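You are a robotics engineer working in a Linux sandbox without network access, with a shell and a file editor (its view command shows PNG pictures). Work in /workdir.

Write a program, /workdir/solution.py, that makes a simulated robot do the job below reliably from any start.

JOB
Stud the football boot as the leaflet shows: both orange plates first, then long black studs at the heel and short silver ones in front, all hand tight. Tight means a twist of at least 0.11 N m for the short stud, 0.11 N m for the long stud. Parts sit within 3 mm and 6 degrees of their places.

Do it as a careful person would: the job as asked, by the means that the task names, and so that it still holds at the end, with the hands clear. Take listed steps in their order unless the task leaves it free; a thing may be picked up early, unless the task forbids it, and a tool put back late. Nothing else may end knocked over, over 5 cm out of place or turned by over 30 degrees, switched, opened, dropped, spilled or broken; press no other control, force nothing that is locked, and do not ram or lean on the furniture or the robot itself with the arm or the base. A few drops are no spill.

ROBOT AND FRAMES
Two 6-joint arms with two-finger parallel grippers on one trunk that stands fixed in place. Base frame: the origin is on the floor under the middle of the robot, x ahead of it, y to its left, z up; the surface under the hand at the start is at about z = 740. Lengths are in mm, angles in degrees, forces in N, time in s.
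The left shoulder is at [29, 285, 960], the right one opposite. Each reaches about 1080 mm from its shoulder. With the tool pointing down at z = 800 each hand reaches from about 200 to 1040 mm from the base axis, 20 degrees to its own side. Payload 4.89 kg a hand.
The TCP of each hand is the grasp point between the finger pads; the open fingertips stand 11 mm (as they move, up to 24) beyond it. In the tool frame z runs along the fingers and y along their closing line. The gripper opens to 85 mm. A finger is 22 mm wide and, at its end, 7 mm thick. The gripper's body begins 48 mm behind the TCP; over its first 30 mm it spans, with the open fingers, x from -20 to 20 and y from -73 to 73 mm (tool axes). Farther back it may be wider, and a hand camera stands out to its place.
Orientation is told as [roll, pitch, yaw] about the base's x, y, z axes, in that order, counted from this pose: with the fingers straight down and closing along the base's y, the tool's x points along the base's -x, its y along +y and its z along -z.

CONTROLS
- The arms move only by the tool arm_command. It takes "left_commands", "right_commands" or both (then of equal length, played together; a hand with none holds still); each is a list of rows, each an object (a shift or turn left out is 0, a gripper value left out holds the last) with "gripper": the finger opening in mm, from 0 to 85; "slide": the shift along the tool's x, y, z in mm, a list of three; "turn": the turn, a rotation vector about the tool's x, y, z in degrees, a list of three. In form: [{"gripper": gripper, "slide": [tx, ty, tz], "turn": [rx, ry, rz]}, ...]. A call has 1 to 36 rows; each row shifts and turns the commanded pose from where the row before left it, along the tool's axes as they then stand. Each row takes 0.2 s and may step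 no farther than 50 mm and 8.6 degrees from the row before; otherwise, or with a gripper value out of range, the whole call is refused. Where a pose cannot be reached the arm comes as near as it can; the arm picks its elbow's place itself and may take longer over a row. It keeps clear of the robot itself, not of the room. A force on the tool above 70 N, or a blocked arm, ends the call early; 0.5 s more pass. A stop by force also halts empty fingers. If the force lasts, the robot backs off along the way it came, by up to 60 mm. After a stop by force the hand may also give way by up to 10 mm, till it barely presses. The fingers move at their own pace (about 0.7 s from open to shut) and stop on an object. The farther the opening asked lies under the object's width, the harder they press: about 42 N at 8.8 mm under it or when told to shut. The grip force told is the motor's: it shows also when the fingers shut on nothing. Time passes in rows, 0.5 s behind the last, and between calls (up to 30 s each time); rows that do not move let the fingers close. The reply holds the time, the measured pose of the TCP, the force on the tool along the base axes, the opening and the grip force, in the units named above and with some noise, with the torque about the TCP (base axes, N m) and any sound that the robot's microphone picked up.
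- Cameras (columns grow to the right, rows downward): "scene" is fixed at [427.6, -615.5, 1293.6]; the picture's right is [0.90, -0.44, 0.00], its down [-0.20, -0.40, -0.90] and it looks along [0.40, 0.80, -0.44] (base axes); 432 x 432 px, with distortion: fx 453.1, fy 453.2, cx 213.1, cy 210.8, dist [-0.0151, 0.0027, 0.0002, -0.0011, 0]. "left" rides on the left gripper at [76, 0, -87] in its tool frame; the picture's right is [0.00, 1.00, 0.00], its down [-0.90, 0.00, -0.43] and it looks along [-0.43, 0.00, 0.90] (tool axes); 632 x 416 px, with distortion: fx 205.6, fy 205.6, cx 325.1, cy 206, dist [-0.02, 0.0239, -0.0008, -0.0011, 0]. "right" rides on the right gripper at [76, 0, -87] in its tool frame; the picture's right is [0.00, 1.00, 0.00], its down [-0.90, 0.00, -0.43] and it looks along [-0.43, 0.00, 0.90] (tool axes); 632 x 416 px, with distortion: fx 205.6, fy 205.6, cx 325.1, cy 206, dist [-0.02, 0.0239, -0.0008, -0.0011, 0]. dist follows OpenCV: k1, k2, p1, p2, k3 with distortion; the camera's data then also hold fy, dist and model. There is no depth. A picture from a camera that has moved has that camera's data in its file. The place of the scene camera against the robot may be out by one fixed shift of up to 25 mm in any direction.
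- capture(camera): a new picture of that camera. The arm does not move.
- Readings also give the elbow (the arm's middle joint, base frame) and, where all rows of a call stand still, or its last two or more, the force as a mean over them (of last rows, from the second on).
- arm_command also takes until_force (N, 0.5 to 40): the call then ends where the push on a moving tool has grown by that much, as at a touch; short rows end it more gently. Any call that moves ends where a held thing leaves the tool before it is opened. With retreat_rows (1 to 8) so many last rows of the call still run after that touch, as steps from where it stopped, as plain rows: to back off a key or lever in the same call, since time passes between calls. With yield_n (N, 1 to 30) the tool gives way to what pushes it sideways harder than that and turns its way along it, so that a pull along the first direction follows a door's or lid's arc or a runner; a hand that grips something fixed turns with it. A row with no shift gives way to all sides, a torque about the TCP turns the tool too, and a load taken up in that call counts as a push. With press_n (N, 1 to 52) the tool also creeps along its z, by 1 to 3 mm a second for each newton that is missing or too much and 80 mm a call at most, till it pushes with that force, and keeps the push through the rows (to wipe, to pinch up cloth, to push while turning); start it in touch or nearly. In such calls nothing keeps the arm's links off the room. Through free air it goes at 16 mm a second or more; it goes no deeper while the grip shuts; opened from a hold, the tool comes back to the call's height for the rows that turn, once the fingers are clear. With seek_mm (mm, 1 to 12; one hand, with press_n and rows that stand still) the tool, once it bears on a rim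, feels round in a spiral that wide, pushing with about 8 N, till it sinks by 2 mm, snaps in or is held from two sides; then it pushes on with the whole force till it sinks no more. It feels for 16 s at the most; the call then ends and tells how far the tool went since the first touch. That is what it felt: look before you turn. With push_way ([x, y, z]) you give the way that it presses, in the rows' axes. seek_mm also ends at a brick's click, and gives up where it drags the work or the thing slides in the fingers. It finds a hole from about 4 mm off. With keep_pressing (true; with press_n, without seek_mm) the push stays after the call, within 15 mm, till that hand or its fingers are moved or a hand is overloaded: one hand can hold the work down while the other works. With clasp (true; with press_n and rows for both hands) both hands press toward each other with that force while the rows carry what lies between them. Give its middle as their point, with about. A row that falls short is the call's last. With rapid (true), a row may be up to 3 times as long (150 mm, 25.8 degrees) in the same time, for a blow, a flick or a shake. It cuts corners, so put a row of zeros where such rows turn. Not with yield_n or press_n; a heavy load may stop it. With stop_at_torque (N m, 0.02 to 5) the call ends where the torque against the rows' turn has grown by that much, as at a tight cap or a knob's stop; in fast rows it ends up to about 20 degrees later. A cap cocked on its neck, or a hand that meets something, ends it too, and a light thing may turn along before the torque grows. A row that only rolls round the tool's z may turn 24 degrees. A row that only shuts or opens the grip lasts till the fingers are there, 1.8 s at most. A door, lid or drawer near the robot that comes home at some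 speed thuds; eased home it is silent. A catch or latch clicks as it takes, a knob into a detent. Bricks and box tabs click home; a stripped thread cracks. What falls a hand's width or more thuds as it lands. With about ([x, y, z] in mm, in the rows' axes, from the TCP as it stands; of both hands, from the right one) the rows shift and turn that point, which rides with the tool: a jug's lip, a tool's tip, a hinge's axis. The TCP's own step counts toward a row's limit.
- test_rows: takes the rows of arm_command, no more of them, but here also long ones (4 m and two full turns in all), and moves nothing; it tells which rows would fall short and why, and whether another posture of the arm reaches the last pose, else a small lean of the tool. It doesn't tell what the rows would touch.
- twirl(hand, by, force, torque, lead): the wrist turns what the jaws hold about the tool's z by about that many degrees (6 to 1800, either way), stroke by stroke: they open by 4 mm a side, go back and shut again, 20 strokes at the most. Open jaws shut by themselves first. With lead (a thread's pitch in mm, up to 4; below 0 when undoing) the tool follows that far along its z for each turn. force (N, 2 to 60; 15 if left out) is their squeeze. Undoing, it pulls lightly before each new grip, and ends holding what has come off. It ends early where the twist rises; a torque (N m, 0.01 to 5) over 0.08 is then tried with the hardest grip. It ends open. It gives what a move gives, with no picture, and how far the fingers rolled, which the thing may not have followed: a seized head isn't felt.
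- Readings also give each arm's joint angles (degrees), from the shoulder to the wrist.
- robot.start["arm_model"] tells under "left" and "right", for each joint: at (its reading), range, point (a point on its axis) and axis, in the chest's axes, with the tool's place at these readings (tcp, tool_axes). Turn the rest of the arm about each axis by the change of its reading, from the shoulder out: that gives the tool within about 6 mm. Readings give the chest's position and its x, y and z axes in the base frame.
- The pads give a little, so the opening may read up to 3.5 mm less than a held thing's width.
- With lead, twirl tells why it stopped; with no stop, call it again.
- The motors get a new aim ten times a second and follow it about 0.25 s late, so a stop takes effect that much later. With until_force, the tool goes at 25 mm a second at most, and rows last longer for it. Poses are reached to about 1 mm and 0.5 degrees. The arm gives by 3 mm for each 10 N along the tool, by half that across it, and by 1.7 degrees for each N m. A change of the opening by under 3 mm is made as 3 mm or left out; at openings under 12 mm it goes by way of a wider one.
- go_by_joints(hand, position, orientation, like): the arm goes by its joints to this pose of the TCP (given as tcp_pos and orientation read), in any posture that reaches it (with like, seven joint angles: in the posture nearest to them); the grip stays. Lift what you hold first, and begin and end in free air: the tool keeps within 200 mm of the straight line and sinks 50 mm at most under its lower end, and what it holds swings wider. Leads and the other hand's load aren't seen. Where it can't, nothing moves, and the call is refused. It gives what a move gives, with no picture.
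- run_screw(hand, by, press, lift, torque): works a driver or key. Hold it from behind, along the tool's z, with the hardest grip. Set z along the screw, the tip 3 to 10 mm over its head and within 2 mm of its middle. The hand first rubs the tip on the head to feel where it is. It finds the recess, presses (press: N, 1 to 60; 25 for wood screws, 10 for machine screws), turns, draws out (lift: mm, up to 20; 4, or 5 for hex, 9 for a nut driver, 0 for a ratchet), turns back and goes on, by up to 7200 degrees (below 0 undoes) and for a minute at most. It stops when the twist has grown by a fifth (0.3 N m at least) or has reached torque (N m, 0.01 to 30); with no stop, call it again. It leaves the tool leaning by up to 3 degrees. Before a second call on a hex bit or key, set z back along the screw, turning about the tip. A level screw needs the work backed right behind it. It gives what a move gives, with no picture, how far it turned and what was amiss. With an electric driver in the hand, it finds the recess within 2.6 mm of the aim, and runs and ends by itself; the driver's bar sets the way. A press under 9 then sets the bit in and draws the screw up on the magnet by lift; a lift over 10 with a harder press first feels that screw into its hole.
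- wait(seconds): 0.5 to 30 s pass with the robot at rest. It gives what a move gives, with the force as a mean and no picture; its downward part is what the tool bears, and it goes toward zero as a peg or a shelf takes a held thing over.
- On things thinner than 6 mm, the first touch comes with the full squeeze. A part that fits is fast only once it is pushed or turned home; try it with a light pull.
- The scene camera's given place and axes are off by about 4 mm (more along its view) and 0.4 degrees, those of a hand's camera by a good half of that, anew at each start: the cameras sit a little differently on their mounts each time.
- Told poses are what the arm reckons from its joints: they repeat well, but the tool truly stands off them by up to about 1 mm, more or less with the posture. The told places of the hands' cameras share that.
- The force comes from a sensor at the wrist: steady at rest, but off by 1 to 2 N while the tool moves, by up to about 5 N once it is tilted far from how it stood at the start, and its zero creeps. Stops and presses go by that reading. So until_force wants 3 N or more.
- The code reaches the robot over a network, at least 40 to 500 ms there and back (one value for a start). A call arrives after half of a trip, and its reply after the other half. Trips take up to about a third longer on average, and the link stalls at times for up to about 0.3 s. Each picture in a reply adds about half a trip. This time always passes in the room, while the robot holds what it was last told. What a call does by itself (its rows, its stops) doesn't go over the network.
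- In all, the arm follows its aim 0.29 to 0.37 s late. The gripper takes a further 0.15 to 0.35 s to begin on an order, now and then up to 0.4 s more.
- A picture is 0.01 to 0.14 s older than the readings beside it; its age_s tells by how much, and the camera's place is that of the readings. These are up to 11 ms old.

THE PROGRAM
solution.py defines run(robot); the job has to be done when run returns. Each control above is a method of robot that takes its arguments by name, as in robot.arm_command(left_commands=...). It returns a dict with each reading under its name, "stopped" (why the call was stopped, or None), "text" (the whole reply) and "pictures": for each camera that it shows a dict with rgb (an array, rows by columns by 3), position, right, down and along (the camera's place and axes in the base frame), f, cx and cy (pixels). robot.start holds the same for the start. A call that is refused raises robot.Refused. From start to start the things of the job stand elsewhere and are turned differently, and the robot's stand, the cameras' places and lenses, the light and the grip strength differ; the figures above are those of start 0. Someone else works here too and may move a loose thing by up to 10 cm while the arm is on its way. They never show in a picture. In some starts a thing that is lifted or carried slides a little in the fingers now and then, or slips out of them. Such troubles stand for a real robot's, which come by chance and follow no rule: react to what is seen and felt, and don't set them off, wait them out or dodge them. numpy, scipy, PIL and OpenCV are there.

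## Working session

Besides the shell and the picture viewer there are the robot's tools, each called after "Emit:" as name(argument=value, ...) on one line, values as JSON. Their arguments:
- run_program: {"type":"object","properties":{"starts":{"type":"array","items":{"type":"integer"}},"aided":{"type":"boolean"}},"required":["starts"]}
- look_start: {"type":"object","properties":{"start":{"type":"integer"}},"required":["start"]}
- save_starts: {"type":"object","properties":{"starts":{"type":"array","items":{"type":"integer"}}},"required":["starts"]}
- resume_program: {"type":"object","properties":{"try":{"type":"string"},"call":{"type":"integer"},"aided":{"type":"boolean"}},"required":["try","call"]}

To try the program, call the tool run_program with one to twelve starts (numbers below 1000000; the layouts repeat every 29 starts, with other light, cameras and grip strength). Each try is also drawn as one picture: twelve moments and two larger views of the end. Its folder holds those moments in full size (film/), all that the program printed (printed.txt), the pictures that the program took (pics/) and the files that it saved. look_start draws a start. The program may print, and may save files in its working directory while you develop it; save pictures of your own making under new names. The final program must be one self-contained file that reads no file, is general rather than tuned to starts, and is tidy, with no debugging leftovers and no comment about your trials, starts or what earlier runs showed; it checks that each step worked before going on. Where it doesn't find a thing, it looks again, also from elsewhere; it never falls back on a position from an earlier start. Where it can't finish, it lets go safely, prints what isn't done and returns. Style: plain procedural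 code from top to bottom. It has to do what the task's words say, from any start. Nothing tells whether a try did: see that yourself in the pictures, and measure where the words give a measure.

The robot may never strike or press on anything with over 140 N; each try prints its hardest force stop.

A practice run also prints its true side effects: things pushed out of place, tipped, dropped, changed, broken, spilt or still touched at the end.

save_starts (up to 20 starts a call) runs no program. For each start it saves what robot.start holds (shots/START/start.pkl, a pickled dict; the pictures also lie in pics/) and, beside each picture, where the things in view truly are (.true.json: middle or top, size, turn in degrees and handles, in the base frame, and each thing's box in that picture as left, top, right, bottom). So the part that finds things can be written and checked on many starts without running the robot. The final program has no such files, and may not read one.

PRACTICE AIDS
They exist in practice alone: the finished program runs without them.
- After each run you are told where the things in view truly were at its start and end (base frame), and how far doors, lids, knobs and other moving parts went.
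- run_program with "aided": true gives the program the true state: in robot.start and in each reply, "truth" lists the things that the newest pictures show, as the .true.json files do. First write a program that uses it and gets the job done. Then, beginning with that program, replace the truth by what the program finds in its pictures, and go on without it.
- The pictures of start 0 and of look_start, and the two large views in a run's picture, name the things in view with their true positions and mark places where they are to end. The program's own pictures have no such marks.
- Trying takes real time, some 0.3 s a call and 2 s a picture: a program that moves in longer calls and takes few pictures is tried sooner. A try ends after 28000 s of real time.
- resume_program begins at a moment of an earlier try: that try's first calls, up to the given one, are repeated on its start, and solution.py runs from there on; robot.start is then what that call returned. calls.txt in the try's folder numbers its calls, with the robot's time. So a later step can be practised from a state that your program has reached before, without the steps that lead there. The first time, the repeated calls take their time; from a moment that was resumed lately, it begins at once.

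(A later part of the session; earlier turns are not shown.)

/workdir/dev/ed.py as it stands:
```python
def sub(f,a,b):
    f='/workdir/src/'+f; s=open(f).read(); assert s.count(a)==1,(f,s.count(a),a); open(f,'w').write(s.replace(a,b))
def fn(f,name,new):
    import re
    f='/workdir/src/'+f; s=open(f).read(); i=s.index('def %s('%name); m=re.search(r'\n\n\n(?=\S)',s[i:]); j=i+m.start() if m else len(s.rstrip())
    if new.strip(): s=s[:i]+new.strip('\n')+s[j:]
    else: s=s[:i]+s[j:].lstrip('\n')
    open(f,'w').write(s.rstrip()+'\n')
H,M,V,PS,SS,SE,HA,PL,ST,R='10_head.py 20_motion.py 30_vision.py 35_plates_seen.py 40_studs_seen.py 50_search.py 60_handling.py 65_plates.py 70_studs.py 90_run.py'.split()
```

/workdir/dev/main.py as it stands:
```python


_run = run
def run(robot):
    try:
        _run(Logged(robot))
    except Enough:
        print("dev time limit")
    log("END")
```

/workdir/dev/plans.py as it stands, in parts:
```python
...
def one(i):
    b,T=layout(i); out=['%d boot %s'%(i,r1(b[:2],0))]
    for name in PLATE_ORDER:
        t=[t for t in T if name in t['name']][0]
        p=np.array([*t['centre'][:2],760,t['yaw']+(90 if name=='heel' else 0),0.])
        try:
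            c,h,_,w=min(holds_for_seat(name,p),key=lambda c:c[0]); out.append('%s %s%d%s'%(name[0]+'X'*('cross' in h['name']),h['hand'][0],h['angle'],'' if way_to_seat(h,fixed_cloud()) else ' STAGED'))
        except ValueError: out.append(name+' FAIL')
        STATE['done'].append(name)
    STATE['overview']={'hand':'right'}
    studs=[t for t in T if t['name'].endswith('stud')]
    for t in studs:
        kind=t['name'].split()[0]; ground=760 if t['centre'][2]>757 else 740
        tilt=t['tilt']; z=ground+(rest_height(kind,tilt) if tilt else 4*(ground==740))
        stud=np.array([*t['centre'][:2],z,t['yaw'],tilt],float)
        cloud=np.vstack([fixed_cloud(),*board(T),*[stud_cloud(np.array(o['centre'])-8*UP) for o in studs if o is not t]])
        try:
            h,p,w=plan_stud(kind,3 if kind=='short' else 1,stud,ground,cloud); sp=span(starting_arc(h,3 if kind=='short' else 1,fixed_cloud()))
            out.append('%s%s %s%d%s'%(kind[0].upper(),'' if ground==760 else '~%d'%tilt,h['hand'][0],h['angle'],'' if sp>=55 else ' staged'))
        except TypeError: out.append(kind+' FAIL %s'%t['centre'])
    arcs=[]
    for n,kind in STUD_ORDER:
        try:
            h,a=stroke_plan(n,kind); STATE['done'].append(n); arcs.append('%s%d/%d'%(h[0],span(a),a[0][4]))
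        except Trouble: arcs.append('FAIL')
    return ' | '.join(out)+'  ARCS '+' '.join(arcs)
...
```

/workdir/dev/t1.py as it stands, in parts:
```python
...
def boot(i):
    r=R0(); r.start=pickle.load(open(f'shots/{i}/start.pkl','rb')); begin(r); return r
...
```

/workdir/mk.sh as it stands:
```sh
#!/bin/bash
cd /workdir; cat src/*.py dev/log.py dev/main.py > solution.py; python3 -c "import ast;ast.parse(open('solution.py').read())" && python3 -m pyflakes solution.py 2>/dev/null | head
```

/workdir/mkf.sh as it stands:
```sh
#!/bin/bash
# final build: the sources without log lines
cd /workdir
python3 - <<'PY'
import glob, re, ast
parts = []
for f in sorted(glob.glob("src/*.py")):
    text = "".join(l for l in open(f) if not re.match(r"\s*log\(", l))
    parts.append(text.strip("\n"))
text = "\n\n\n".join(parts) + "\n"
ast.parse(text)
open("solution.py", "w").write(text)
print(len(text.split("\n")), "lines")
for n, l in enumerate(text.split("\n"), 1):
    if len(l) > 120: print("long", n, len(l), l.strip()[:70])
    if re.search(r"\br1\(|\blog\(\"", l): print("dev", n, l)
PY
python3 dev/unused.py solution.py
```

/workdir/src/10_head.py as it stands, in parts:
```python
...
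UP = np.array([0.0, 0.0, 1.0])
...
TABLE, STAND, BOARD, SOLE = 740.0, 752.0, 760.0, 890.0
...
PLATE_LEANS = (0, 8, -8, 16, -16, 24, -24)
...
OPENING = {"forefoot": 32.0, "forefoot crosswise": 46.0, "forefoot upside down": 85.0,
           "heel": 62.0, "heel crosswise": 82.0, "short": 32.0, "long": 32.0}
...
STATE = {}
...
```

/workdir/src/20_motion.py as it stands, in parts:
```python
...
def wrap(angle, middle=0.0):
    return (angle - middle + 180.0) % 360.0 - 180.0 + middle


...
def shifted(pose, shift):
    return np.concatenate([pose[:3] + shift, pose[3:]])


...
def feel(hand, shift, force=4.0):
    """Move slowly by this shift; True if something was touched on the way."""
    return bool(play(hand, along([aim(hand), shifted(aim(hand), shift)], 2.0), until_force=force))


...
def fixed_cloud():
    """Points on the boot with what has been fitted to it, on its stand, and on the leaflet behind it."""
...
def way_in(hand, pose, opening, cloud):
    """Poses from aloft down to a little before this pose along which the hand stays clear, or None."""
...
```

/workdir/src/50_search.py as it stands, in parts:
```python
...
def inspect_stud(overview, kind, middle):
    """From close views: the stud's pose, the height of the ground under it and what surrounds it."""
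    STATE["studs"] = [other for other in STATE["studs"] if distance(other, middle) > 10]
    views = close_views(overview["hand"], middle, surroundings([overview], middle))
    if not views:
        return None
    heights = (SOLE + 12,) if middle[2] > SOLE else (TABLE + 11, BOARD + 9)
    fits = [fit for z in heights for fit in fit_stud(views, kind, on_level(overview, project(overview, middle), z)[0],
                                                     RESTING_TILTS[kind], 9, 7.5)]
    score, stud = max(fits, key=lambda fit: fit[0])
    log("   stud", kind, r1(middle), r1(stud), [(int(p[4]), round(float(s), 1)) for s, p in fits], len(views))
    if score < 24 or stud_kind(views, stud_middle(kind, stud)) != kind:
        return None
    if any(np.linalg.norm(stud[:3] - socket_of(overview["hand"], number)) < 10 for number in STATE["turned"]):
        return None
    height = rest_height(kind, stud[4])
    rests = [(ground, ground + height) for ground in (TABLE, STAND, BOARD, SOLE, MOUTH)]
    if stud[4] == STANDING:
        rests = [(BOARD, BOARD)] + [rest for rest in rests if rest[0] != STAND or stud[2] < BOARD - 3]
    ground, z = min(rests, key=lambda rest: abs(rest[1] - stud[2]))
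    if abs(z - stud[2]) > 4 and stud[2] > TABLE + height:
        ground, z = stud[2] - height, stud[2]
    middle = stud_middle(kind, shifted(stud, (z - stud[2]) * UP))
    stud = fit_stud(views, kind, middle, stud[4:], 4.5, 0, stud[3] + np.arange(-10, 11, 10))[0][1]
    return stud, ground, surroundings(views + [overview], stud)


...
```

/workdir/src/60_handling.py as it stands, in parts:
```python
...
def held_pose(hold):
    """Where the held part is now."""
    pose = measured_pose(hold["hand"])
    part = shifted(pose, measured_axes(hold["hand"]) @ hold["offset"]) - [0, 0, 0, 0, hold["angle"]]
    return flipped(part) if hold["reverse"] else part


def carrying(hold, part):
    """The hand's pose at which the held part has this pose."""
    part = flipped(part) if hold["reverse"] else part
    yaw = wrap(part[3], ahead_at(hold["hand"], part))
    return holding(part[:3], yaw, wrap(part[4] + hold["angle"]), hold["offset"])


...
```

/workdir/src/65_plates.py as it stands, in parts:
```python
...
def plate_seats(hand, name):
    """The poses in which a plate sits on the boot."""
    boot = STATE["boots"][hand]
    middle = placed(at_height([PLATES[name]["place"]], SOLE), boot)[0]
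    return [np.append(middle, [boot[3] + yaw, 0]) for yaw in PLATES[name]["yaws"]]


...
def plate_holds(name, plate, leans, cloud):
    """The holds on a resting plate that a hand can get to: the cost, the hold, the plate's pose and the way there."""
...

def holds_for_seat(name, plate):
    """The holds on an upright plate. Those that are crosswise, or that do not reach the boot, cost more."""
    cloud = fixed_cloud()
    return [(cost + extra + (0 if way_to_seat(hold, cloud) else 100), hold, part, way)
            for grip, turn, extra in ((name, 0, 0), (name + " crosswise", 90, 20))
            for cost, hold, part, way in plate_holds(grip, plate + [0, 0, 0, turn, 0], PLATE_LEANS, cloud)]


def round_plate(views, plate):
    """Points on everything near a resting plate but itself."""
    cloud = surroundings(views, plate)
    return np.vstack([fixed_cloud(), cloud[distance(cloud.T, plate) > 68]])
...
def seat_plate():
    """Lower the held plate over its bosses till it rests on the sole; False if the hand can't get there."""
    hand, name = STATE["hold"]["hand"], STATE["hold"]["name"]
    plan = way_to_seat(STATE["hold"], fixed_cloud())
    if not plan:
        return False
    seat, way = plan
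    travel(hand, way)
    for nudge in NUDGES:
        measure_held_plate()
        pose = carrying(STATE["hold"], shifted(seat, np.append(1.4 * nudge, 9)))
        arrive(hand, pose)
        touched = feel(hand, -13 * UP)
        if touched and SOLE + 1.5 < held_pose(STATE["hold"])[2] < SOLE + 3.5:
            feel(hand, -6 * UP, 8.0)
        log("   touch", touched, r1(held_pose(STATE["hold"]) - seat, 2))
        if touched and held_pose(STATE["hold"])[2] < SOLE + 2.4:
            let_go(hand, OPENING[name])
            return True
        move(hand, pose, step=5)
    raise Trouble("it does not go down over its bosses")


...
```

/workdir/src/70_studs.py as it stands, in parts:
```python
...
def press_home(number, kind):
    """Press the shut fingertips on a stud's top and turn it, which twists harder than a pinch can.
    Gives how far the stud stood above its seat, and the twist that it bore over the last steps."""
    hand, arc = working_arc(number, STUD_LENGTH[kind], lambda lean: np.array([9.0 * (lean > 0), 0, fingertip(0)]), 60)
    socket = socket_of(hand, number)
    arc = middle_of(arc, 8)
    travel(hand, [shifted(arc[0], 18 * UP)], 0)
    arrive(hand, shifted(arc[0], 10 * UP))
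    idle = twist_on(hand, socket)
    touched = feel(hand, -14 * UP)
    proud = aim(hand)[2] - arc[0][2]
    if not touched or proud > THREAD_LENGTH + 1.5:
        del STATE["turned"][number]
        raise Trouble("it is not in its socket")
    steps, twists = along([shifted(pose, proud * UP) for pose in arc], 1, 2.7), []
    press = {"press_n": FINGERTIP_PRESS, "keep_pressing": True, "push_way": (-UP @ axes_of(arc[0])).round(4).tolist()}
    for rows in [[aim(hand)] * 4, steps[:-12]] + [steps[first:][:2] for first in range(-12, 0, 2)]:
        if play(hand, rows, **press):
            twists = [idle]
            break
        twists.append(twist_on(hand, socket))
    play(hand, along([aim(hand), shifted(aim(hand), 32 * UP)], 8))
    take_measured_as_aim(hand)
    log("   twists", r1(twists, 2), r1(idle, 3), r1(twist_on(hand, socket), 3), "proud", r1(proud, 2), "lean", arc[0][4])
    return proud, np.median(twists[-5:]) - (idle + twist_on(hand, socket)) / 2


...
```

View /workdir/runs/036_start127/film.png

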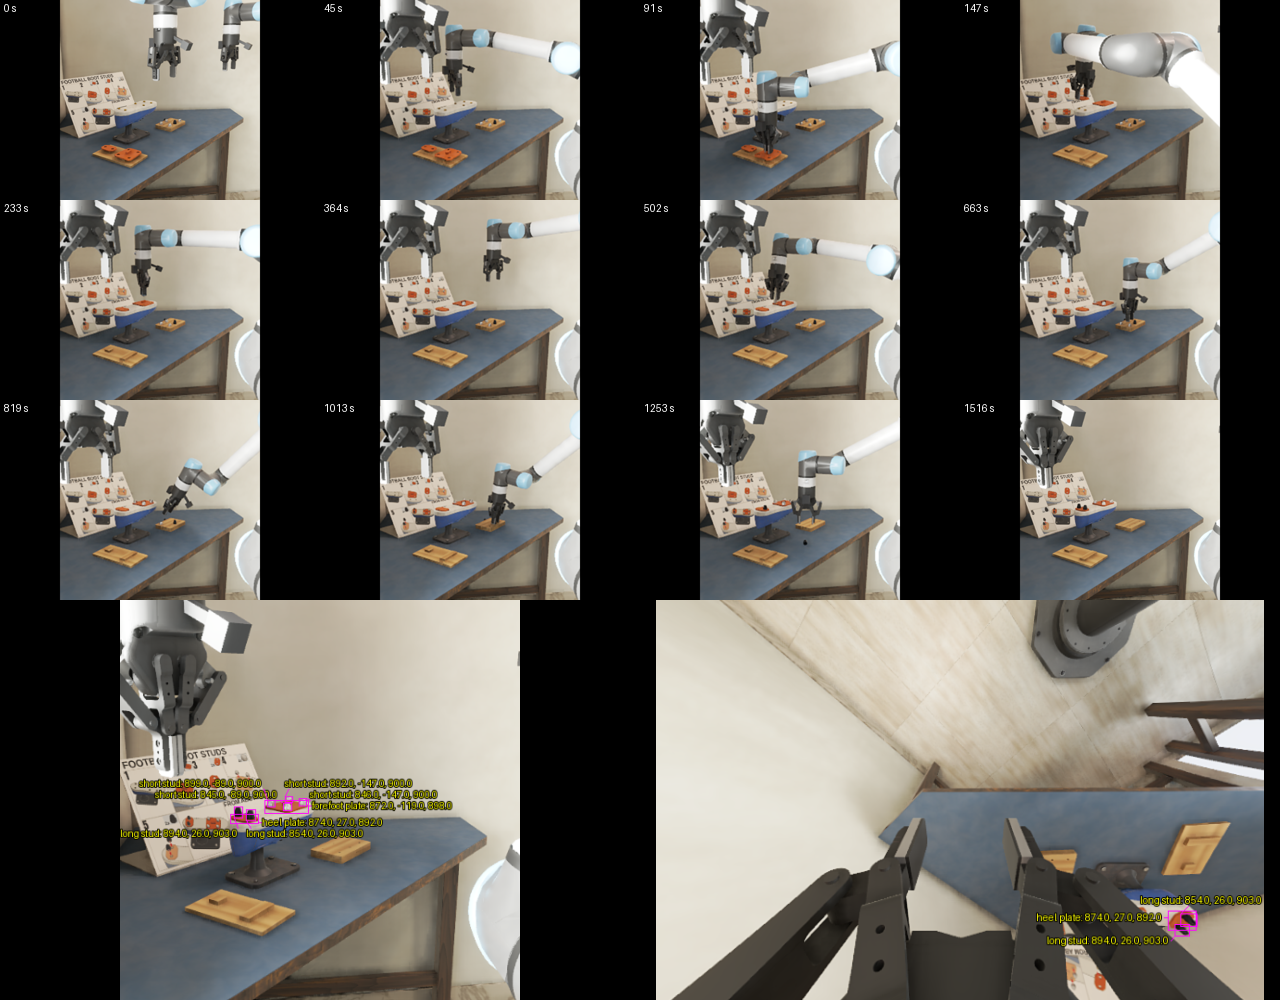

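```bash
cd /workdir/runs && echo 127; grep -n "plan\|plate heel\|held\|seated\|touch" 036_start127/log.txt | head -30 | cut -c1-220; echo 130; grep -n -B32 "TROUBLE The short" 036_start130/log.txt | cut -c1-200; echo 132;  grep -n -B12 -A3 "TROUBLE" 036_start132/log.txt | cut -c1-200
```

```text
127
37:   seated? [-0.75, -5.25, 6.0, 0.5, 0.0] 0.01
38:   plan {'hand': 'right', 'name': 'forefoot', 'reverse': np.True_, 'offset': array([ 0. ,  0. , 30.9]), 'angle': np.float64(0.0)} [715.5, 147.6, 760.0, -84.0, 0.0]
54:   held forefoot [-0.56, 0.19, -0.75, 0.0, 0.75] 0.26
57:   touch True [0.39, -0.24, -0.1, 360.01, -0.0]
63:   seated? [0.0, -0.38, -0.75, 0.0, 0.0] 0.2
68:   plate heel [818.2, 158.5, 760.0, 10.0, 0.0] [819.3, 158.7, 759.2, 6.7, 3.0] 0.19
69:   seated? [13.12, 1.12, -13.5, 12.5, 0.0] 0.01
70:   seated? [13.12, 1.12, -13.5, 12.5, 0.0] 0.01
71:   plan {'hand': 'left', 'name': 'heel', 'reverse': np.False_, 'offset': array([-4. ,  0. , 23.7]), 'angle': np.float64(-8.0)} [819.1, 158.7, 760.0, 6.5, 0.0]
77:   plate heel [819.1, 158.7, 760.0, 6.5, 0.0] [820.0, 159.9, 759.9, 5.9, 0.2] 0.19
86:   held heel [0.19, -0.38, -0.19, 0.25, 0.0] 0.23
90:   touch True [-0.08, 0.28, 2.7, -359.78, 0.1]
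93:   held heel [0.0, -0.38, -0.38, 0.25, -0.25] 0.21
98:   touch True [0.22, 0.08, 3.0, -359.78, 0.1]
101:   held heel [0.38, -0.38, 0.19, 0.25, -1.25] 0.21
104:   touch True [-1.58, 0.38, 0.1, -359.78, 0.1]
110:   seated? [-1.12, 0.47, -1.12, 0.0, 0.0] 0.19
126:   plan -0.9 True right [793.8, -328.1, 785.9, -3.3, 0.0] [793.8, -328.1, 760.0, -3.3, 0.0] [0.0, 0.0, 25.9] 328.0
141:   touch [0.0, 0.0, -1.42]
221:   plan 11.7 True right [841.7, -275.4, 787.2, 0.8, 8.0] [845.2, -275.4, 760.0, 0.8, 0.0] [0.3, 0.0, 27.4] 140.6
236:   touch [0.0, 0.0, -1.22]
349:   plan -0.9 True right [788.7, -228.2, 785.9, 4.5, 0.0] [788.7, -228.2, 760.0, 4.5, 0.0] [0.0, 0.0, 25.9] 328.0
364:   touch [0.0, 0.0, -1.42]
437:   plan 25.1 True right [836.5, -229.7, 788.0, 34.4, 16.0] [842.6, -225.5, 760.0, 34.4, 0.0] [0.6, -0.0, 29.0] 187.4
452:   touch [0.0, 0.0, -1.22]
533:   plan 11.7 True right [787.4, -278.3, 787.2, 0.6, 8.0] [791.0, -278.3, 760.0, 0.6, 0.0] [0.3, -0.0, 27.4] 109.3
548:   touch [0.0, 0.0, -1.03]
626:   plan 120.0 False right [887.7, -312.1, 769.8, -1.9, 0.0] [881.1, -311.8, 744.5, -1.9, 12.5] [6.6, -0.0, 25.2] 0.0
658:   plan 16.3 True left [688.0, -54.2, 768.9, 124.0, -16.0] [692.1, -60.3, 744.7, 124.0, -27.0] [0.4, -0.0, 25.2] 109.3
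674:   touch [0.0, 0.0, -1.42]
130
400-#330 t777.1 r n2  [811.2, -40.2, 934.5] [0.1, -0.1, -178.3] F [-0.6, -0.8, -0.7] T [0.08, -0.1, 0.02] g 23.4 0.1 
401-#331 t779.0 r n5 {'until_force': 5.0} [811.1, -40.4, 925.0] [0.1, -0.1, -178.3] F [-0.2, 0.0, 0.2] T [0.0, -0.04, 0.03] g 23.4 0.0 
402-#332 t780.6 r n1  [811.4, -40.4, 924.1] [0.1, -0.1, -178.3] F [0.6, -1.4, -0.2] T [0.1, 0.04, 0.03] g 17.5 41.2 
403-#333 t785.3 r n14 {'stop_at_torque': np.float64(0.2)} [811.2, -40.1, 923.6] [0.0, -0.2, -146.4] F [-0.3, -1.5, -2.1] T [0.18, 0.0, 0.0] g 17.5 40.7 
404-#334 t787.8 r n1  [811.4, -40.1, 924.6] [0.1, -0.1, -146.4] F [0.3, -1.1, -0.7] T [0.13, 0.05, 0.01] g 23.1 0.1 
405-   turned 749.8 False
406-#335 t791.9 r n16  [810.8, -40.4, 933.7] [0.0, 0.2, -177.9] F [0.4, -0.4, -1.0] T [0.05, 0.06, 0.01] g 23.1 0.2 
407-#336 t793.4 r n2  [810.7, -40.5, 933.7] [0.0, 0.2, -178.1] F [0.3, -0.7, -0.9] T [0.09, 0.05, 0.01] g 23.1 0.1 
408-#337 t795.3 r n5 {'until_force': 5.0} [810.9, -40.5, 923.4] [0.0, 0.2, -178.1] F [-0.5, -0.6, -0.2] T [0.07, -0.06, 0.03] g 23.1 0.0 
409-#338 t797.1 r n1  [810.9, -40.6, 923.6] [0.0, 0.2, -178.1] F [-0.3, -1.7, -0.2] T [0.12, -0.04, 0.02] g 17.5 40.8 
410-#339 t801.7 r n14 {'stop_at_torque': np.float64(0.2)} [810.9, -40.4, 923.0] [-0.1, 0.0, -146.1] F [0.1, -1.0, -3.6] T [0.1, 0.02, 0.0] g 17.5 41.3 
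411-#340 t804.1 r n1  [811.2, -40.2, 923.8] [0.0, 0.2, -146.1] F [-0.3, -0.3, 0.0] T [0.03, -0.06, 0.01] g 24.1 0.2 
412-   turned 1077.6 False
413-#341 t808.3 r n16  [811.2, -40.6, 934.1] [0.1, -0.2, -178.3] F [0.1, -0.6, -0.9] T [0.06, 0.02, 0.0] g 24.1 0.0 
414-#342 t809.6 r n2  [811.2, -40.6, 934.1] [0.0, -0.2, -178.5] F [0.2, -0.5, -0.8] T [0.04, 0.03, 0.0] g 24.1 0.0 
415-#343 t811.6 r n5 {'until_force': 5.0} [811.0, -40.6, 924.4] [0.0, -0.2, -178.5] F [0.2, -0.4, -0.6] T [0.03, 0.04, 0.02] g 24.1 0.0 
416-#344 t813.4 r n1  [811.2, -40.6, 923.6] [-0.1, -0.2, -178.5] F [-0.2, -0.6, -0.6] T [0.14, -0.01, 0.01] g 17.5 41.2 
417-#345 t818.0 r n14 {'stop_at_torque': np.float64(0.2)} [811.2, -40.4, 922.9] [-0.2, -0.1, -146.5] F [-0.7, -0.4, -2.7] T [0.04, -0.07, -0.01] g 17.5 40.9 
418-#346 t820.5 r n1  [810.9, -40.3, 924.0] [-0.2, -0.1, -146.5] F [-0.1, -0.6, -0.3] T [0.07, -0.02, -0.02] g 24.1 0.1 
419-   turned 1405.7 False
420-#347 t824.7 r n16  [810.8, -40.4, 933.6] [0.1, 0.3, -178.1] F [-0.2, -0.7, -0.4] T [0.07, -0.04, 0.0] g 24.1 0.0 
421-#348 t826.1 r n2  [810.8, -40.4, 933.6] [0.0, 0.3, -178.3] F [0.3, -0.8, -0.3] T [0.07, 0.04, 0.0] g 24.1 0.0 
422-#349 t828.0 r n5 {'until_force': 5.0} [810.6, -40.4, 924.5] [0.1, 0.2, -178.3] F [-0.1, -0.6, -0.7] T [0.1, -0.01, 0.02] g 24.1 0.0 
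423-#350 t829.8 r n1  [810.6, -40.4, 923.5] [0.1, 0.3, -178.3] F [-0.3, -0.6, -0.2] T [0.02, -0.04, 0.01] g 17.1 40.7 
424-#351 t832.1 r n7 {'stop_at_torque': np.float64(0.08)} [810.3, -40.4, 924.0] [-0.1, 0.3, 54.2] F [0.5, 0.5, 0.5] T [-0.04, 0.02, -0.1] g 16.8 40.8 STOP stopped in row 7 (right hand): the torque gre
425-#352 t833.8 r n1  [810.3, -40.4, 923.0] [-0.1, 0.3, 54.5] F [0.3, -0.7, -0.8] T [0.07, 0.04, 0.02] g 23.4 0.1 
426-   turned 1532.9 True
427-#353 t841.8 r n35  [811.6, -40.2, 966.0] [-0.1, 0.1, 49.1] F [-0.2, -0.7, -0.9] T [0.07, -0.03, 0.01] g 23.4 0.0 
428-#354 t843.5 r n1  [811.6, -40.2, 966.0] [-0.1, 0.1, 49.1] F [-0.3, -0.6, -0.7] T [0.05, -0.04, 0.0] g 0.0 33.1 
429-#355 t844.9 r n2  [811.4, -40.3, 952.6] [-0.1, 0.1, 49.1] F [0.7, -0.7, -0.9] T [0.07, 0.09, 0.03] g 0.0 33.2 
430-#356 t846.3 r n2  [811.2, -40.3, 944.9] [-0.1, 0.1, 49.1] F [0.4, -0.1, -0.7] T [0.0, 0.06, 0.02] g 0.0 33.2 
431-#357 t848.7 r n7 {'until_force': 4.0} [811.1, -40.5, 933.3] [-0.2, 0.1, 49.1] F [0.0, -1.0, 2.6] T [0.07, 0.05, 0.02] g 0.0 33.0 
432:TROUBLE The short stud for socket 5 it is not in its socket
132
426-   stud short [773.6, -222.0, 768.0] [774.1, -221.3, 762.9, 0.0, 0.0] [(149, 33.1), (180, 27.7), (98, 23.3), (27, 21.3), (114, 21.1), (0, 19.5), (0, 42.5), (149, 36.7), (98, 32.1), (180, 31.8), (2
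427-   plan 19.6 True left [771.5, -220.1, 789.3, -33.9, 16.0] [774.1, -221.7, 764.0, -33.9, 0.0] [4.1, 0.0, 25.1] 93.7
428-#358 t763.4 r n24  [420.9, -546.3, 1150.5] [0.1, -0.2, 0.0] F [0.3, 0.7, -1.3] T [-0.11, 0.05, -0.01] g 50.4 0.1 
429-#359 t769.1 l n24  [765.4, -215.6, 965.8] [0.0, -16.2, -33.8] F [-0.7, 0.2, 0.3] T [0.01, -0.05, -0.01] g 0.0 27.1 
430-#360 t770.6 l n1  [765.5, -215.2, 965.1] [0.0, -16.1, -33.8] F [-0.4, 0.6, 0.4] T [-0.05, -0.01, -0.03] g 32.0 0.1 
431-#361 t772.7 l n7  [765.4, -215.1, 842.1] [0.0, -16.1, -33.8] F [-1.1, -0.1, 0.4] T [0.03, -0.11, 0.0] g 32.0 0.1 
432-#362 t774.8 l n3 {'until_force': 12.0} [765.8, -215.2, 817.0] [0.0, -16.1, -33.8] F [-0.4, -0.1, 0.9] T [0.05, 0.0, -0.01] g 32.0 0.1 
433-#363 capture left
434-   refit short [-2.8, 3.3, 0.0, 0.0, 0.0] 34.3 False
435-#364 t776.3 l n3  [765.3, -214.3, 805.7] [0.0, -16.1, -33.8] F [-0.9, 0.5, 0.4] T [-0.05, -0.09, 0.0] g 32.0 0.0 
436-#365 t778.8 l n9 {'until_force': 4.0} [769.4, -216.4, 790.1] [0.0, -16.1, -33.8] F [-1.1, 0.3, 0.9] T [0.01, -0.1, 0.01] g 32.0 0.1 
437-#366 t780.5 l n1  [768.9, -216.2, 797.4] [0.0, -16.4, -33.8] F [-4.0, 2.5, 12.9] T [0.05, 0.04, -0.01] g 0.0 23.3 
438:TROUBLE The short stud for socket 6 the fingers missed it
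439-#367 t782.5 l n1  [768.9, -216.1, 796.9] [0.0, -16.5, -33.8] F [-0.9, 0.4, 0.4] T [-0.05, -0.08, -0.01] g 8.0 0.1 
440-#368 t785.2 l n10  [766.4, -216.2, 957.8] [-0.1, -15.8, -33.8] F [-0.4, 0.2, 0.1] T [-0.03, -0.03, -0.01] g 8.0 0.0 
441-#369 t790.9 l n25  [423.2, 545.4, 1154.1] [0.1, 0.0, -0.3] F [-1.0, 0.7, -0.3] T [-0.1, -0.12, -0.02] g 8.0 0.0 
```

```bash
cd /workdir/runs && sed -n 64,112p 036_start127/log.txt | cut -c1-170; grep -h "twists" 036_*/log.txt | sed 's/.*proud//' | awk '{print $1}' | sort -n | tr '\n' ' '
```

```text
#54 t115.7 r n19  [421.2, -547.0, 1150.8] [0.2, 0.2, 0.1] F [0.0, 0.3, -0.4] T [-0.04, 0.01, 0.01] g 85.2 0.1 
#55 t119.8 l n16  [812.4, 192.5, 1000.0] [0.1, 0.3, -7.0] F [0.1, 0.5, 0.1] T [-0.06, 0.03, 0.03] g 85.2 0.0 
#56 t121.0 l n2  [812.2, 192.9, 1000.1] [0.0, 0.3, -6.9] F [-0.4, 0.8, -0.1] T [-0.1, -0.03, 0.02] g 85.2 0.1 
#57 capture left
   plate heel [818.2, 158.5, 760.0, 10.0, 0.0] [819.3, 158.7, 759.2, 6.7, 3.0] 0.19
   seated? [13.12, 1.12, -13.5, 12.5, 0.0] 0.01
   seated? [13.12, 1.12, -13.5, 12.5, 0.0] 0.01
   plan {'hand': 'left', 'name': 'heel', 'reverse': np.False_, 'offset': array([-4. ,  0. , 23.7]), 'angle': np.float64(-8.0)} [819.1, 158.7, 760.0, 6.5, 0.0]
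#58 t123.9 l n4  [822.8, 159.7, 964.7] [0.0, 8.2, 6.7] F [-1.0, -0.2, 0.4] T [0.02, -0.13, 0.03] g 85.2 0.2 
#59 t125.4 l n1  [822.8, 159.8, 964.6] [0.0, 8.2, 6.6] F [-0.9, 0.0, 0.2] T [0.0, -0.11, 0.03] g 62.4 0.2 
#60 t127.6 l n7  [822.9, 160.0, 856.4] [0.0, 8.2, 6.6] F [-0.8, 0.6, 0.4] T [-0.07, -0.11, 0.04] g 62.4 0.0 
#61 t130.6 l n4 {'until_force': 12.0} [822.8, 160.1, 813.7] [0.0, 8.2, 6.6] F [-0.6, 0.8, 0.3] T [-0.1, -0.09, 0.05] g 62.4 0.1 
#62 capture left
   plate heel [819.1, 158.7, 760.0, 6.5, 0.0] [820.0, 159.9, 759.9, 5.9, 0.2] 0.19
   refit heel [0.84, 1.22, 0.0, -0.62, 0.0] 0.19
#63 t132.7 l n3  [822.2, 160.8, 799.9] [0.0, 8.2, 6.1] F [-0.3, 0.3, -0.1] T [-0.04, -0.04, 0.02] g 62.4 0.0 
#64 t135.4 l n9 {'until_force': 4.0} [819.5, 160.2, 784.0] [0.0, 8.2, 6.1] F [-0.6, 0.4, 0.1] T [-0.05, -0.07, 0.02] g 62.4 0.1 
#65 t137.7 l n1  [819.5, 160.2, 784.1] [0.0, 8.2, 6.1] F [-0.5, 0.4, 0.5] T [-0.04, -0.06, 0.02] g 44.1 21.4 
#66 t139.2 l n3  [819.5, 160.2, 793.7] [0.0, 8.2, 6.1] F [-0.6, 0.5, 0.0] T [-0.06, -0.07, -0.01] g 44.1 21.8 
#67 t147.1 l n35  [871.1, 26.7, 965.3] [0.2, 8.2, -179.7] F [0.0, 0.5, 0.1] T [-0.06, 0.04, 0.01] g 44.1 22.1 
#68 t148.7 l n4  [871.0, 26.8, 943.5] [0.2, 8.2, -179.7] F [0.2, 0.4, -0.1] T [-0.04, 0.05, 0.02] g 44.1 22.1 
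#69 capture left
   held heel [0.19, -0.38, -0.19, 0.25, 0.0] 0.23
#70 t150.7 l n3  [874.6, 26.4, 923.5] [0.2, 8.2, -179.7] F [0.0, 0.2, -0.2] T [-0.02, 0.02, 0.02] g 44.1 21.4 
#71 t152.8 l n7 {'until_force': 4.0} [873.8, 26.6, 915.9] [0.2, 8.1, -179.7] F [0.1, 0.0, -0.5] T [-0.04, 0.14, 0.0] g 44.1 22.6 STOP stopped in row 7 (left hand): the fo
#72 t154.4 l n3 {'until_force': 8.0} [874.2, 26.6, 916.8] [0.2, 8.1, -179.7] F [-0.1, 0.1, 0.3] T [-0.07, 0.09, 0.01] g 44.1 21.8 STOP stopped in row 3 (left hand): the f
   touch True [-0.08, 0.28, 2.7, -359.78, 0.1]
#73 t155.8 l n3  [874.8, 27.2, 923.6] [0.2, 8.2, -179.7] F [0.0, 0.8, -0.5] T [-0.09, 0.01, -0.02] g 44.1 21.9 
#74 capture left
   held heel [0.0, -0.38, -0.38, 0.25, -0.25] 0.21
#75 t157.6 l n2  [876.1, 27.0, 923.7] [0.2, 8.1, -179.7] F [0.0, 0.5, -1.1] T [-0.06, 0.0, -0.01] g 44.1 21.5 
#76 t158.8 l n2  [875.3, 26.3, 923.7] [0.2, 8.2, -179.7] F [-0.1, 0.5, -0.6] T [-0.06, 0.0, 0.0] g 44.1 21.8 
#77 t160.8 l n7 {'until_force': 4.0} [874.9, 26.4, 917.5] [0.2, 8.1, -179.7] F [-0.6, 0.5, 0.6] T [-0.05, 0.06, 0.02] g 44.1 21.2 STOP stopped in row 6 (left hand): the f
#78 t162.3 l n3 {'until_force': 8.0} [874.5, 26.4, 917.1] [0.2, 8.1, -179.7] F [-0.2, 0.6, 0.7] T [-0.06, 0.11, 0.02] g 44.1 22.1 STOP stopped in row 3 (left hand): the f
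   touch True [0.22, 0.08, 3.0, -359.78, 0.1]
#79 t163.8 l n3  [875.5, 26.5, 923.3] [0.2, 8.1, -179.7] F [0.3, 0.3, -0.6] T [-0.03, 0.05, 0.0] g 44.1 21.6 
#80 capture left
   held heel [0.38, -0.38, 0.19, 0.25, -1.25] 0.21
#81 t165.6 l n2  [872.7, 26.8, 923.0] [0.2, 8.2, -179.7] F [0.2, 0.6, -0.2] T [-0.06, 0.04, -0.01] g 44.1 22.1 
#82 t167.9 l n7 {'until_force': 4.0} [872.7, 26.7, 914.2] [0.2, 8.1, -179.7] F [-0.7, 0.4, 0.2] T [-0.07, -0.06, 0.01] g 44.1 22.0 STOP stopped in row 7 (left hand): the 
   touch True [-1.58, 0.38, 0.1, -359.78, 0.1]
#83 t169.6 l n1  [872.8, 26.8, 914.2] [0.2, 8.1, -179.7] F [-0.5, 1.0, -0.4] T [-0.13, -0.04, 0.0] g 62.4 0.1 
#84 t172.0 l n8  [843.0, 25.2, 965.1] [0.0, 0.2, -179.7] F [-0.2, 0.2, -0.1] T [-0.01, -0.02, 0.02] g 62.4 0.0 
#85 t173.7 l n1  [843.0, 25.3, 965.0] [0.0, 0.2, -179.7] F [0.1, 0.0, -0.6] T [0.01, 0.01, 0.01] g 85.2 0.0 
#86 t175.0 l n2  [842.7, 25.5, 949.8] [0.0, 0.2, -179.7] F [-0.2, 0.2, -0.1] T [-0.02, -0.03, 0.01] g 85.2 0.1 
#87 capture left
   seated? [-1.12, 0.47, -1.12, 0.0, 0.0] 0.19
#88 t181.3 l n25  [420.8, 546.7, 1150.0] [0.3, -0.2, -0.1] F [-0.1, 0.6, 0.2] T [-0.06, -0.02, 0.01] g 85.2 0.1 
#89 t185.3 r n15  [812.5, -287.8, 1000.3] [-0.1, 0.0, -0.4] F [-0.2, -0.4, -0.6] T [0.04, -0.02, -0.01] g 85.2 0.1 
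-1.4 -1.4 -1.4 -1.4 -1.2 -1.2 -0.8 -0.8 -0.8 -0.6 -0.6 -0.6 -0.6 -0.6 -0.6 -0.4 -0.4 -0.4 -0.4 -0.4 -0.4 -0.4 -0.4 -0.4 -0.4 -0.2 -0.2 -0.2 -0.2 -0.2 -0.2 -0.2 -0.2 -0.2 -0.2 -0.2 -0.2 -0.2 -0.2 -0.2 -0.2 -0.2 -0.2 -0.2 -0.2 0.0 0.0 0.0 0.0 0.0 0.0 0.0 0.0 0.0 0.0 0.0 0.0 0.0 0.2 0.2 0.2 0.2 0.2 0.2 0.4 0.4 0.4 0.4 0.4 0.6 0.6 0.6 0.6 
```

```bash
cd /workdir && ls runs/036_start127 | grep -v "^v_" ; cat start0/pics/000_scene.true.json 2>/dev/null | head -40; ls shots | head -40 | tr '\n' ' '
```

```text
calls.txt
film
film.png
log.txt
pics
printed.txt
solution.py
0 1 10 11 12 13 14 15 16 17 18 19 2 20 21 22 23 24 25 26 27 28 3 4 5 6 7 8 9 
```

```bash
cd /workdir && cat > /tmp/e2.py <<'EOF'
exec(open('/workdir/dev/ed.py').read())
fn(PL,"way_to_seat",'''
def way_to_seat(hold, plate, cloud):
    """The seat that a plate in this pose can be brought to with the least turn, and the hand's way there; or None."""
    for seat in sorted(plate_seats(hold["hand"], hold["name"]), key=lambda seat: abs(wrap(seat[3] - plate[3]))):
        way = way_in(hold["hand"], shifted(carrying(hold, seat), 2 * UP), OPENING[hold["name"]], cloud)
        if way:
            return seat, way
    return None
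''')
fn(PL,"holds_for_seat",'''
def holds_for_seat(name, plate):
    """The holds on an upright plate. They cost more if they are crosswise, swing it round, or do not reach the boot."""
    cloud, choices = fixed_cloud(), []
    for grip, turn, extra in ((name, 0, 0), (name + " crosswise", 90, 20)):
        for cost, hold, part, way in plate_holds(grip, plate + [0, 0, 0, turn, 0], PLATE_LEANS, cloud):
            plan = way_to_seat(hold, part, cloud)
            detour = 50 * (abs(wrap(plan[0][3] - part[3])) > 90) if plan else 150
            choices.append((cost + extra + detour, hold, part, way))
    return choices
''')
sub(PL,'plan = way_to_seat(STATE["hold"], fixed_cloud())','plan = way_to_seat(STATE["hold"], held_pose(STATE["hold"]), fixed_cloud())')
sub(ST,"touched = feel(hand, -14 * UP)","touched = feel(hand, -17 * UP)")
sub(SE,"""        rests = [(BOARD, BOARD)] + [rest for rest in rests if rest[0] != STAND or stud[2] < BOARD - 3]
""","""        rests = [(BOARD, BOARD)] + [rest for rest in rests if abs(rest[1] - BOARD) > 5 or stud[2] < BOARD - 3]
""")
EOF
python3 /tmp/e2.py && ./mkf.sh; cat dev/plans.py
```

```text
1624 lines
unused top: []
exec(open('/workdir/dev/t3.py').read())
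import json
from multiprocessing import Pool
B=pickle.load(open('dev/boots.pkl','rb'))
log=lambda *a: None
def layout(i):
    boot(i); b=match_pattern(SOCKETS,np.array(B[i]),5)[0]; b[3]=-90; b[:2]=[836,-12] if i==14 else [872,23] if i==16 else min(([836.3+35.36*p,-12+35.36*q] for p in (-1,0,1) for q in range(-5,8) if (p+q)%2==0),key=lambda c:distance(c,b)); note_boot(b)
    STATE.update(failed={h:[] for h in HANDS},boots={h:b for h in HANDS},overview={'hand':'left'})
    T=[]
    for cam in ('left','right','scene'):
        for t in json.load(open(f'shots/{i}/pics/000_{cam}.true.json'))['things']:
            if not any(np.allclose(t['centre'],o['centre']) for o in T): T.append(t)
    return b,T
def board(T):
    pts=[]
    for t in T:
        if t['name']=='stud holder':
            pts+=list(placed(np.array([[x,y,0] for x in np.arange(-79,80,3.9) for y in np.arange(-54,55,4.)]),[*t['centre'][:2],760,t['yaw'],0]))
    return pts
def one(i):
    b,T=layout(i); out=['%d boot %s'%(i,r1(b[:2],0))]
    for name in PLATE_ORDER:
        t=[t for t in T if name in t['name']][0]
        p=np.array([*t['centre'][:2],760,t['yaw']+(90 if name=='heel' else 0),0.])
        try:
            c,h,_,w=min(holds_for_seat(name,p),key=lambda c:c[0]); out.append('%s %s%d%s'%(name[0]+'X'*('cross' in h['name']),h['hand'][0],h['angle'],'' if way_to_seat(h,fixed_cloud()) else ' STAGED'))
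        except ValueError: out.append(name+' FAIL')
        STATE['done'].append(name)
    STATE['overview']={'hand':'right'}
    studs=[t for t in T if t['name'].endswith('stud')]
    for t in studs:
        kind=t['name'].split()[0]; ground=760 if t['centre'][2]>757 else 740
        tilt=t['tilt']; z=ground+(rest_height(kind,tilt) if tilt else 4*(ground==740))
        stud=np.array([*t['centre'][:2],z,t['yaw'],tilt],float)
        cloud=np.vstack([fixed_cloud(),*board(T),*[stud_cloud(np.array(o['centre'])-8*UP) for o in studs if o is not t]])
        try:
            h,p,w=plan_stud(kind,3 if kind=='short' else 1,stud,ground,cloud); sp=span(starting_arc(h,3 if kind=='short' else 1,fixed_cloud()))
            out.append('%s%s %s%d%s'%(kind[0].upper(),'' if ground==760 else '~%d'%tilt,h['hand'][0],h['angle'],'' if sp>=55 else ' staged'))
        except TypeError: out.append(kind+' FAIL %s'%t['centre'])
    arcs=[]
    for n,kind in STUD_ORDER:
        try:
            h,a=stroke_plan(n,kind); STATE['done'].append(n); arcs.append('%s%d/%d'%(h[0],span(a),a[0][4]))
        except Trouble: arcs.append('FAIL')
    return ' | '.join(out)+'  ARCS '+' '.join(arcs)
stroke_plan=lambda n,kind: working_arc(n,6,lambda lean: np.array([min(lean, 6), 0, fingertip(WIDTH[kind]) - 1.2 - lean / 20]),150)
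if __name__=='__main__':
    for l in Pool(int(__import__('os').cpu_count())).imap(one,[int(a) for a in sys.argv[1:]] or range(29)): print(l,flush=True)
```

```bash
cd /workdir && head -12 dev/t3.py && python3 - <<'EOF'
s=open('dev/plans.py').read()
s=s.replace("c,h,_,w=min(","c,h,pp,w=min(").replace("'' if way_to_seat(h,fixed_cloud()) else ' STAGED'))","(' FLIP' if abs(wrap(way_to_seat(h,pp,fixed_cloud())[0][3]-pp[3]))>90 else '') if way_to_seat(h,pp,fixed_cloud()) else ' STAGED'))")
open('dev/plans.py','w').write(s)
EOF
./mk.sh; OMP_NUM_THREADS=1 timeout 550 python3 dev/plans.py | cut -c1-110
```

```text
exec(open('/workdir/dev/t2.py').read())
import re,ast
def stud_sets(run):
    out=[];cur=None
    for l in open(run+'/log.txt'):
        if l.startswith("{'name'"): cur=(ast.literal_eval(l[:l.rindex('}')+1]),[]); out.append(cur)
        m=re.match(r'#(\d+) capture',l)
        if m and cur: cur[1].append(loadv(run+'/v_%03d.pkl'%int(m[1])))
    return [o for o in out if o[1]]
def crop(v,P,h=30,s=3):
    u=project(v,np.array(P,float)).round().astype(int); im=np.pad(v['rgb'].clip(0,255).astype(np.uint8),((h,h),(h,h),(0,0)))
    return cv2.resize(im[u[1]:u[1]+2*h,u[0]:u[0]+2*h],None,fx=s,fy=s,interpolation=cv2.INTER_CUBIC),u-h
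0 boot [836.0, -12.0] | f l0 | hX l0 | S r8 | S r8 | S~0 r8 | S l8 | L l0 | L l8  ARCS l328/0 l156/12 r328/0 r
1 boot [836.0, 200.0] | f l0 | h l0 | S l0 | S l0 | S~0 l-16 | S l0 | L l0 | L l0  ARCS l328/0 l328/0 l328/0 l
2 boot [872.0, 94.0] | f l0 | h l0 | S l0 | S l0 | S~97 r-65 staged | S l0 | L l0 | L l8  ARCS l328/0 l328/0 l
3 boot [872.0, -47.0] | f r0 | h l0 | S r16 | S r16 | S r16 | S r16 | L l0 | L~100 r-69 staged  ARCS r281/0 r1
4 boot [836.0, -12.0] | f l0 | h l0 | S r8 | S r8 | S~97 r65 staged | S r8 | L l24 | L r0 staged  ARCS l328/0 
5 boot [836.0, -12.0] | f l0 | h l0 | S r8 | S r8 | S~0 r8 | S r8 | L l0 | L l16  ARCS l328/0 l156/12 r328/0 r
6 boot [836.0, -12.0] | f l0 | h l0 | S r8 | S r8 | S~0 r8 | S r8 | L l24 | L r0 staged  ARCS l328/0 l156/12 r
7 boot [836.0, -12.0] | f l0 | h l0 | S r8 | S r8 | S~97 r65 staged | S r8 | L l0 | L l16  ARCS l328/0 l156/12
8 boot [801.0, -47.0] | f l0 | h l0 | S r0 | S r0 | S~0 r0 | S r0 | L r8 | L r8  ARCS l328/0 l328/0 r328/0 r27
9 boot [836.0, -12.0] | f l0 | h l0 | S r8 | S r8 | S r8 | S r8 | L l24 | L r0 staged  ARCS l328/0 l156/12 r32
10 boot [801.0, 23.0] | f l24 | hX l24 | S l0 | S r8 | S l0 | S l0 | L l0 | L l8  ARCS l328/0 l328/0 r328/0 l3
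11 boot [872.0, -118.0] | f r0 | h l8 | S r8 | S r8 | S r16 | S r8 | L r16 | L~29 r-33 staged  ARCS r281/0 r15
12 boot [836.0, 200.0] | f l0 | h l0 | S l0 | S l16 | S~0 l24 | S l16 | L l8 | L l24  ARCS l328/0 l328/0 l328/
13 boot [836.0, 59.0] | f l0 | h l0 | S l8 | S l16 | S~0 r24 | S r24 | L l8 | L r0 staged  ARCS l328/0 l328/0 
14 boot [836.0, -12.0] | f l0 | h l0 | S r8 | S r8 | S~0 r8 | S r8 | L l0 | L l16  ARCS l328/0 l156/12 r328/0 
15 boot [836.0, 129.0] | f l0 | h l0 | S l0 | S l0 | S~0 r16 staged | S l0 | L l0 | L l0  ARCS l328/0 l328/0 l
16 boot [872.0, 23.0] | f l8 | hX l0 | S l8 | S l16 | S l8 | S l16 | L l8 | L l24  ARCS l328/0 l140/18 r328/0 
17 boot [872.0, 23.0] | f l-8 | h l0 | S l8 | S l8 | S~97 r121 staged | S l8 | L l0 | L l8  ARCS l328/0 l140/1
18 boot [836.0, -12.0] | f l0 | h l0 | S r8 | S r8 | S~0 r8 | S r8 | L l8 | L r0 staged  ARCS l328/0 l156/12 r
19 boot [872.0, -47.0] | f l24 | h l0 | S r16 | S r16 | S~0 r16 | S r16 | L l8 | L l24  ARCS r281/0 r124/18 r3
20 boot [836.0, -83.0] | f r0 | h l0 | S r0 | S r0 | S r0 | S r0 | L l8 | L r16  ARCS l328/0 r328/0 r328/0 r27
21 boot [836.0, 129.0] | f l0 | h l0 | S l0 | S l0 | S~0 l24 | S l0 | L l0 | L l0  ARCS l328/0 l328/0 l281/0 l
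22 boot [801.0, -47.0] | f l0 | h l0 | S r0 | S r0 | S~0 r0 | S r0 | L l8 | L r8  ARCS l328/0 l328/0 r328/0 r2
23 boot [801.0, 23.0] | f l0 | h l0 | S r8 | S r8 | S r8 | S r8 | L l8 | L r24  ARCS l328/0 l328/0 r328/0 l328
24 boot [836.0, -83.0] | f l16 | h l0 | S r0 | S r0 | S r0 | S r0 | L r16 | L r16  ARCS l328/0 r328/0 r328/0 r
25 boot [836.0, 200.0] | f l0 | h l0 | S l0 | S l0 | S~0 l16 | S l0 | L l0 | L l0  ARCS l328/0 l328/0 l328/0 l
26 boot [836.0, -12.0] | f l0 | h l0 | S r8 | S r8 | S~0 r8 | S r8 | L l0 | L l16  ARCS l328/0 l156/12 r328/0 
27 boot [801.0, -47.0] | f l0 | h l0 | S r0 | S r0 | S r0 | S r0 | L l8 | L r8  ARCS l328/0 l328/0 r328/0 r273
28 boot [836.0, -12.0] | f l0 | h l0 | S r8 | S r8 | S~0 r8 | S r8 | L l8 | L r0 staged  ARCS l328/0 l156/12 r
```

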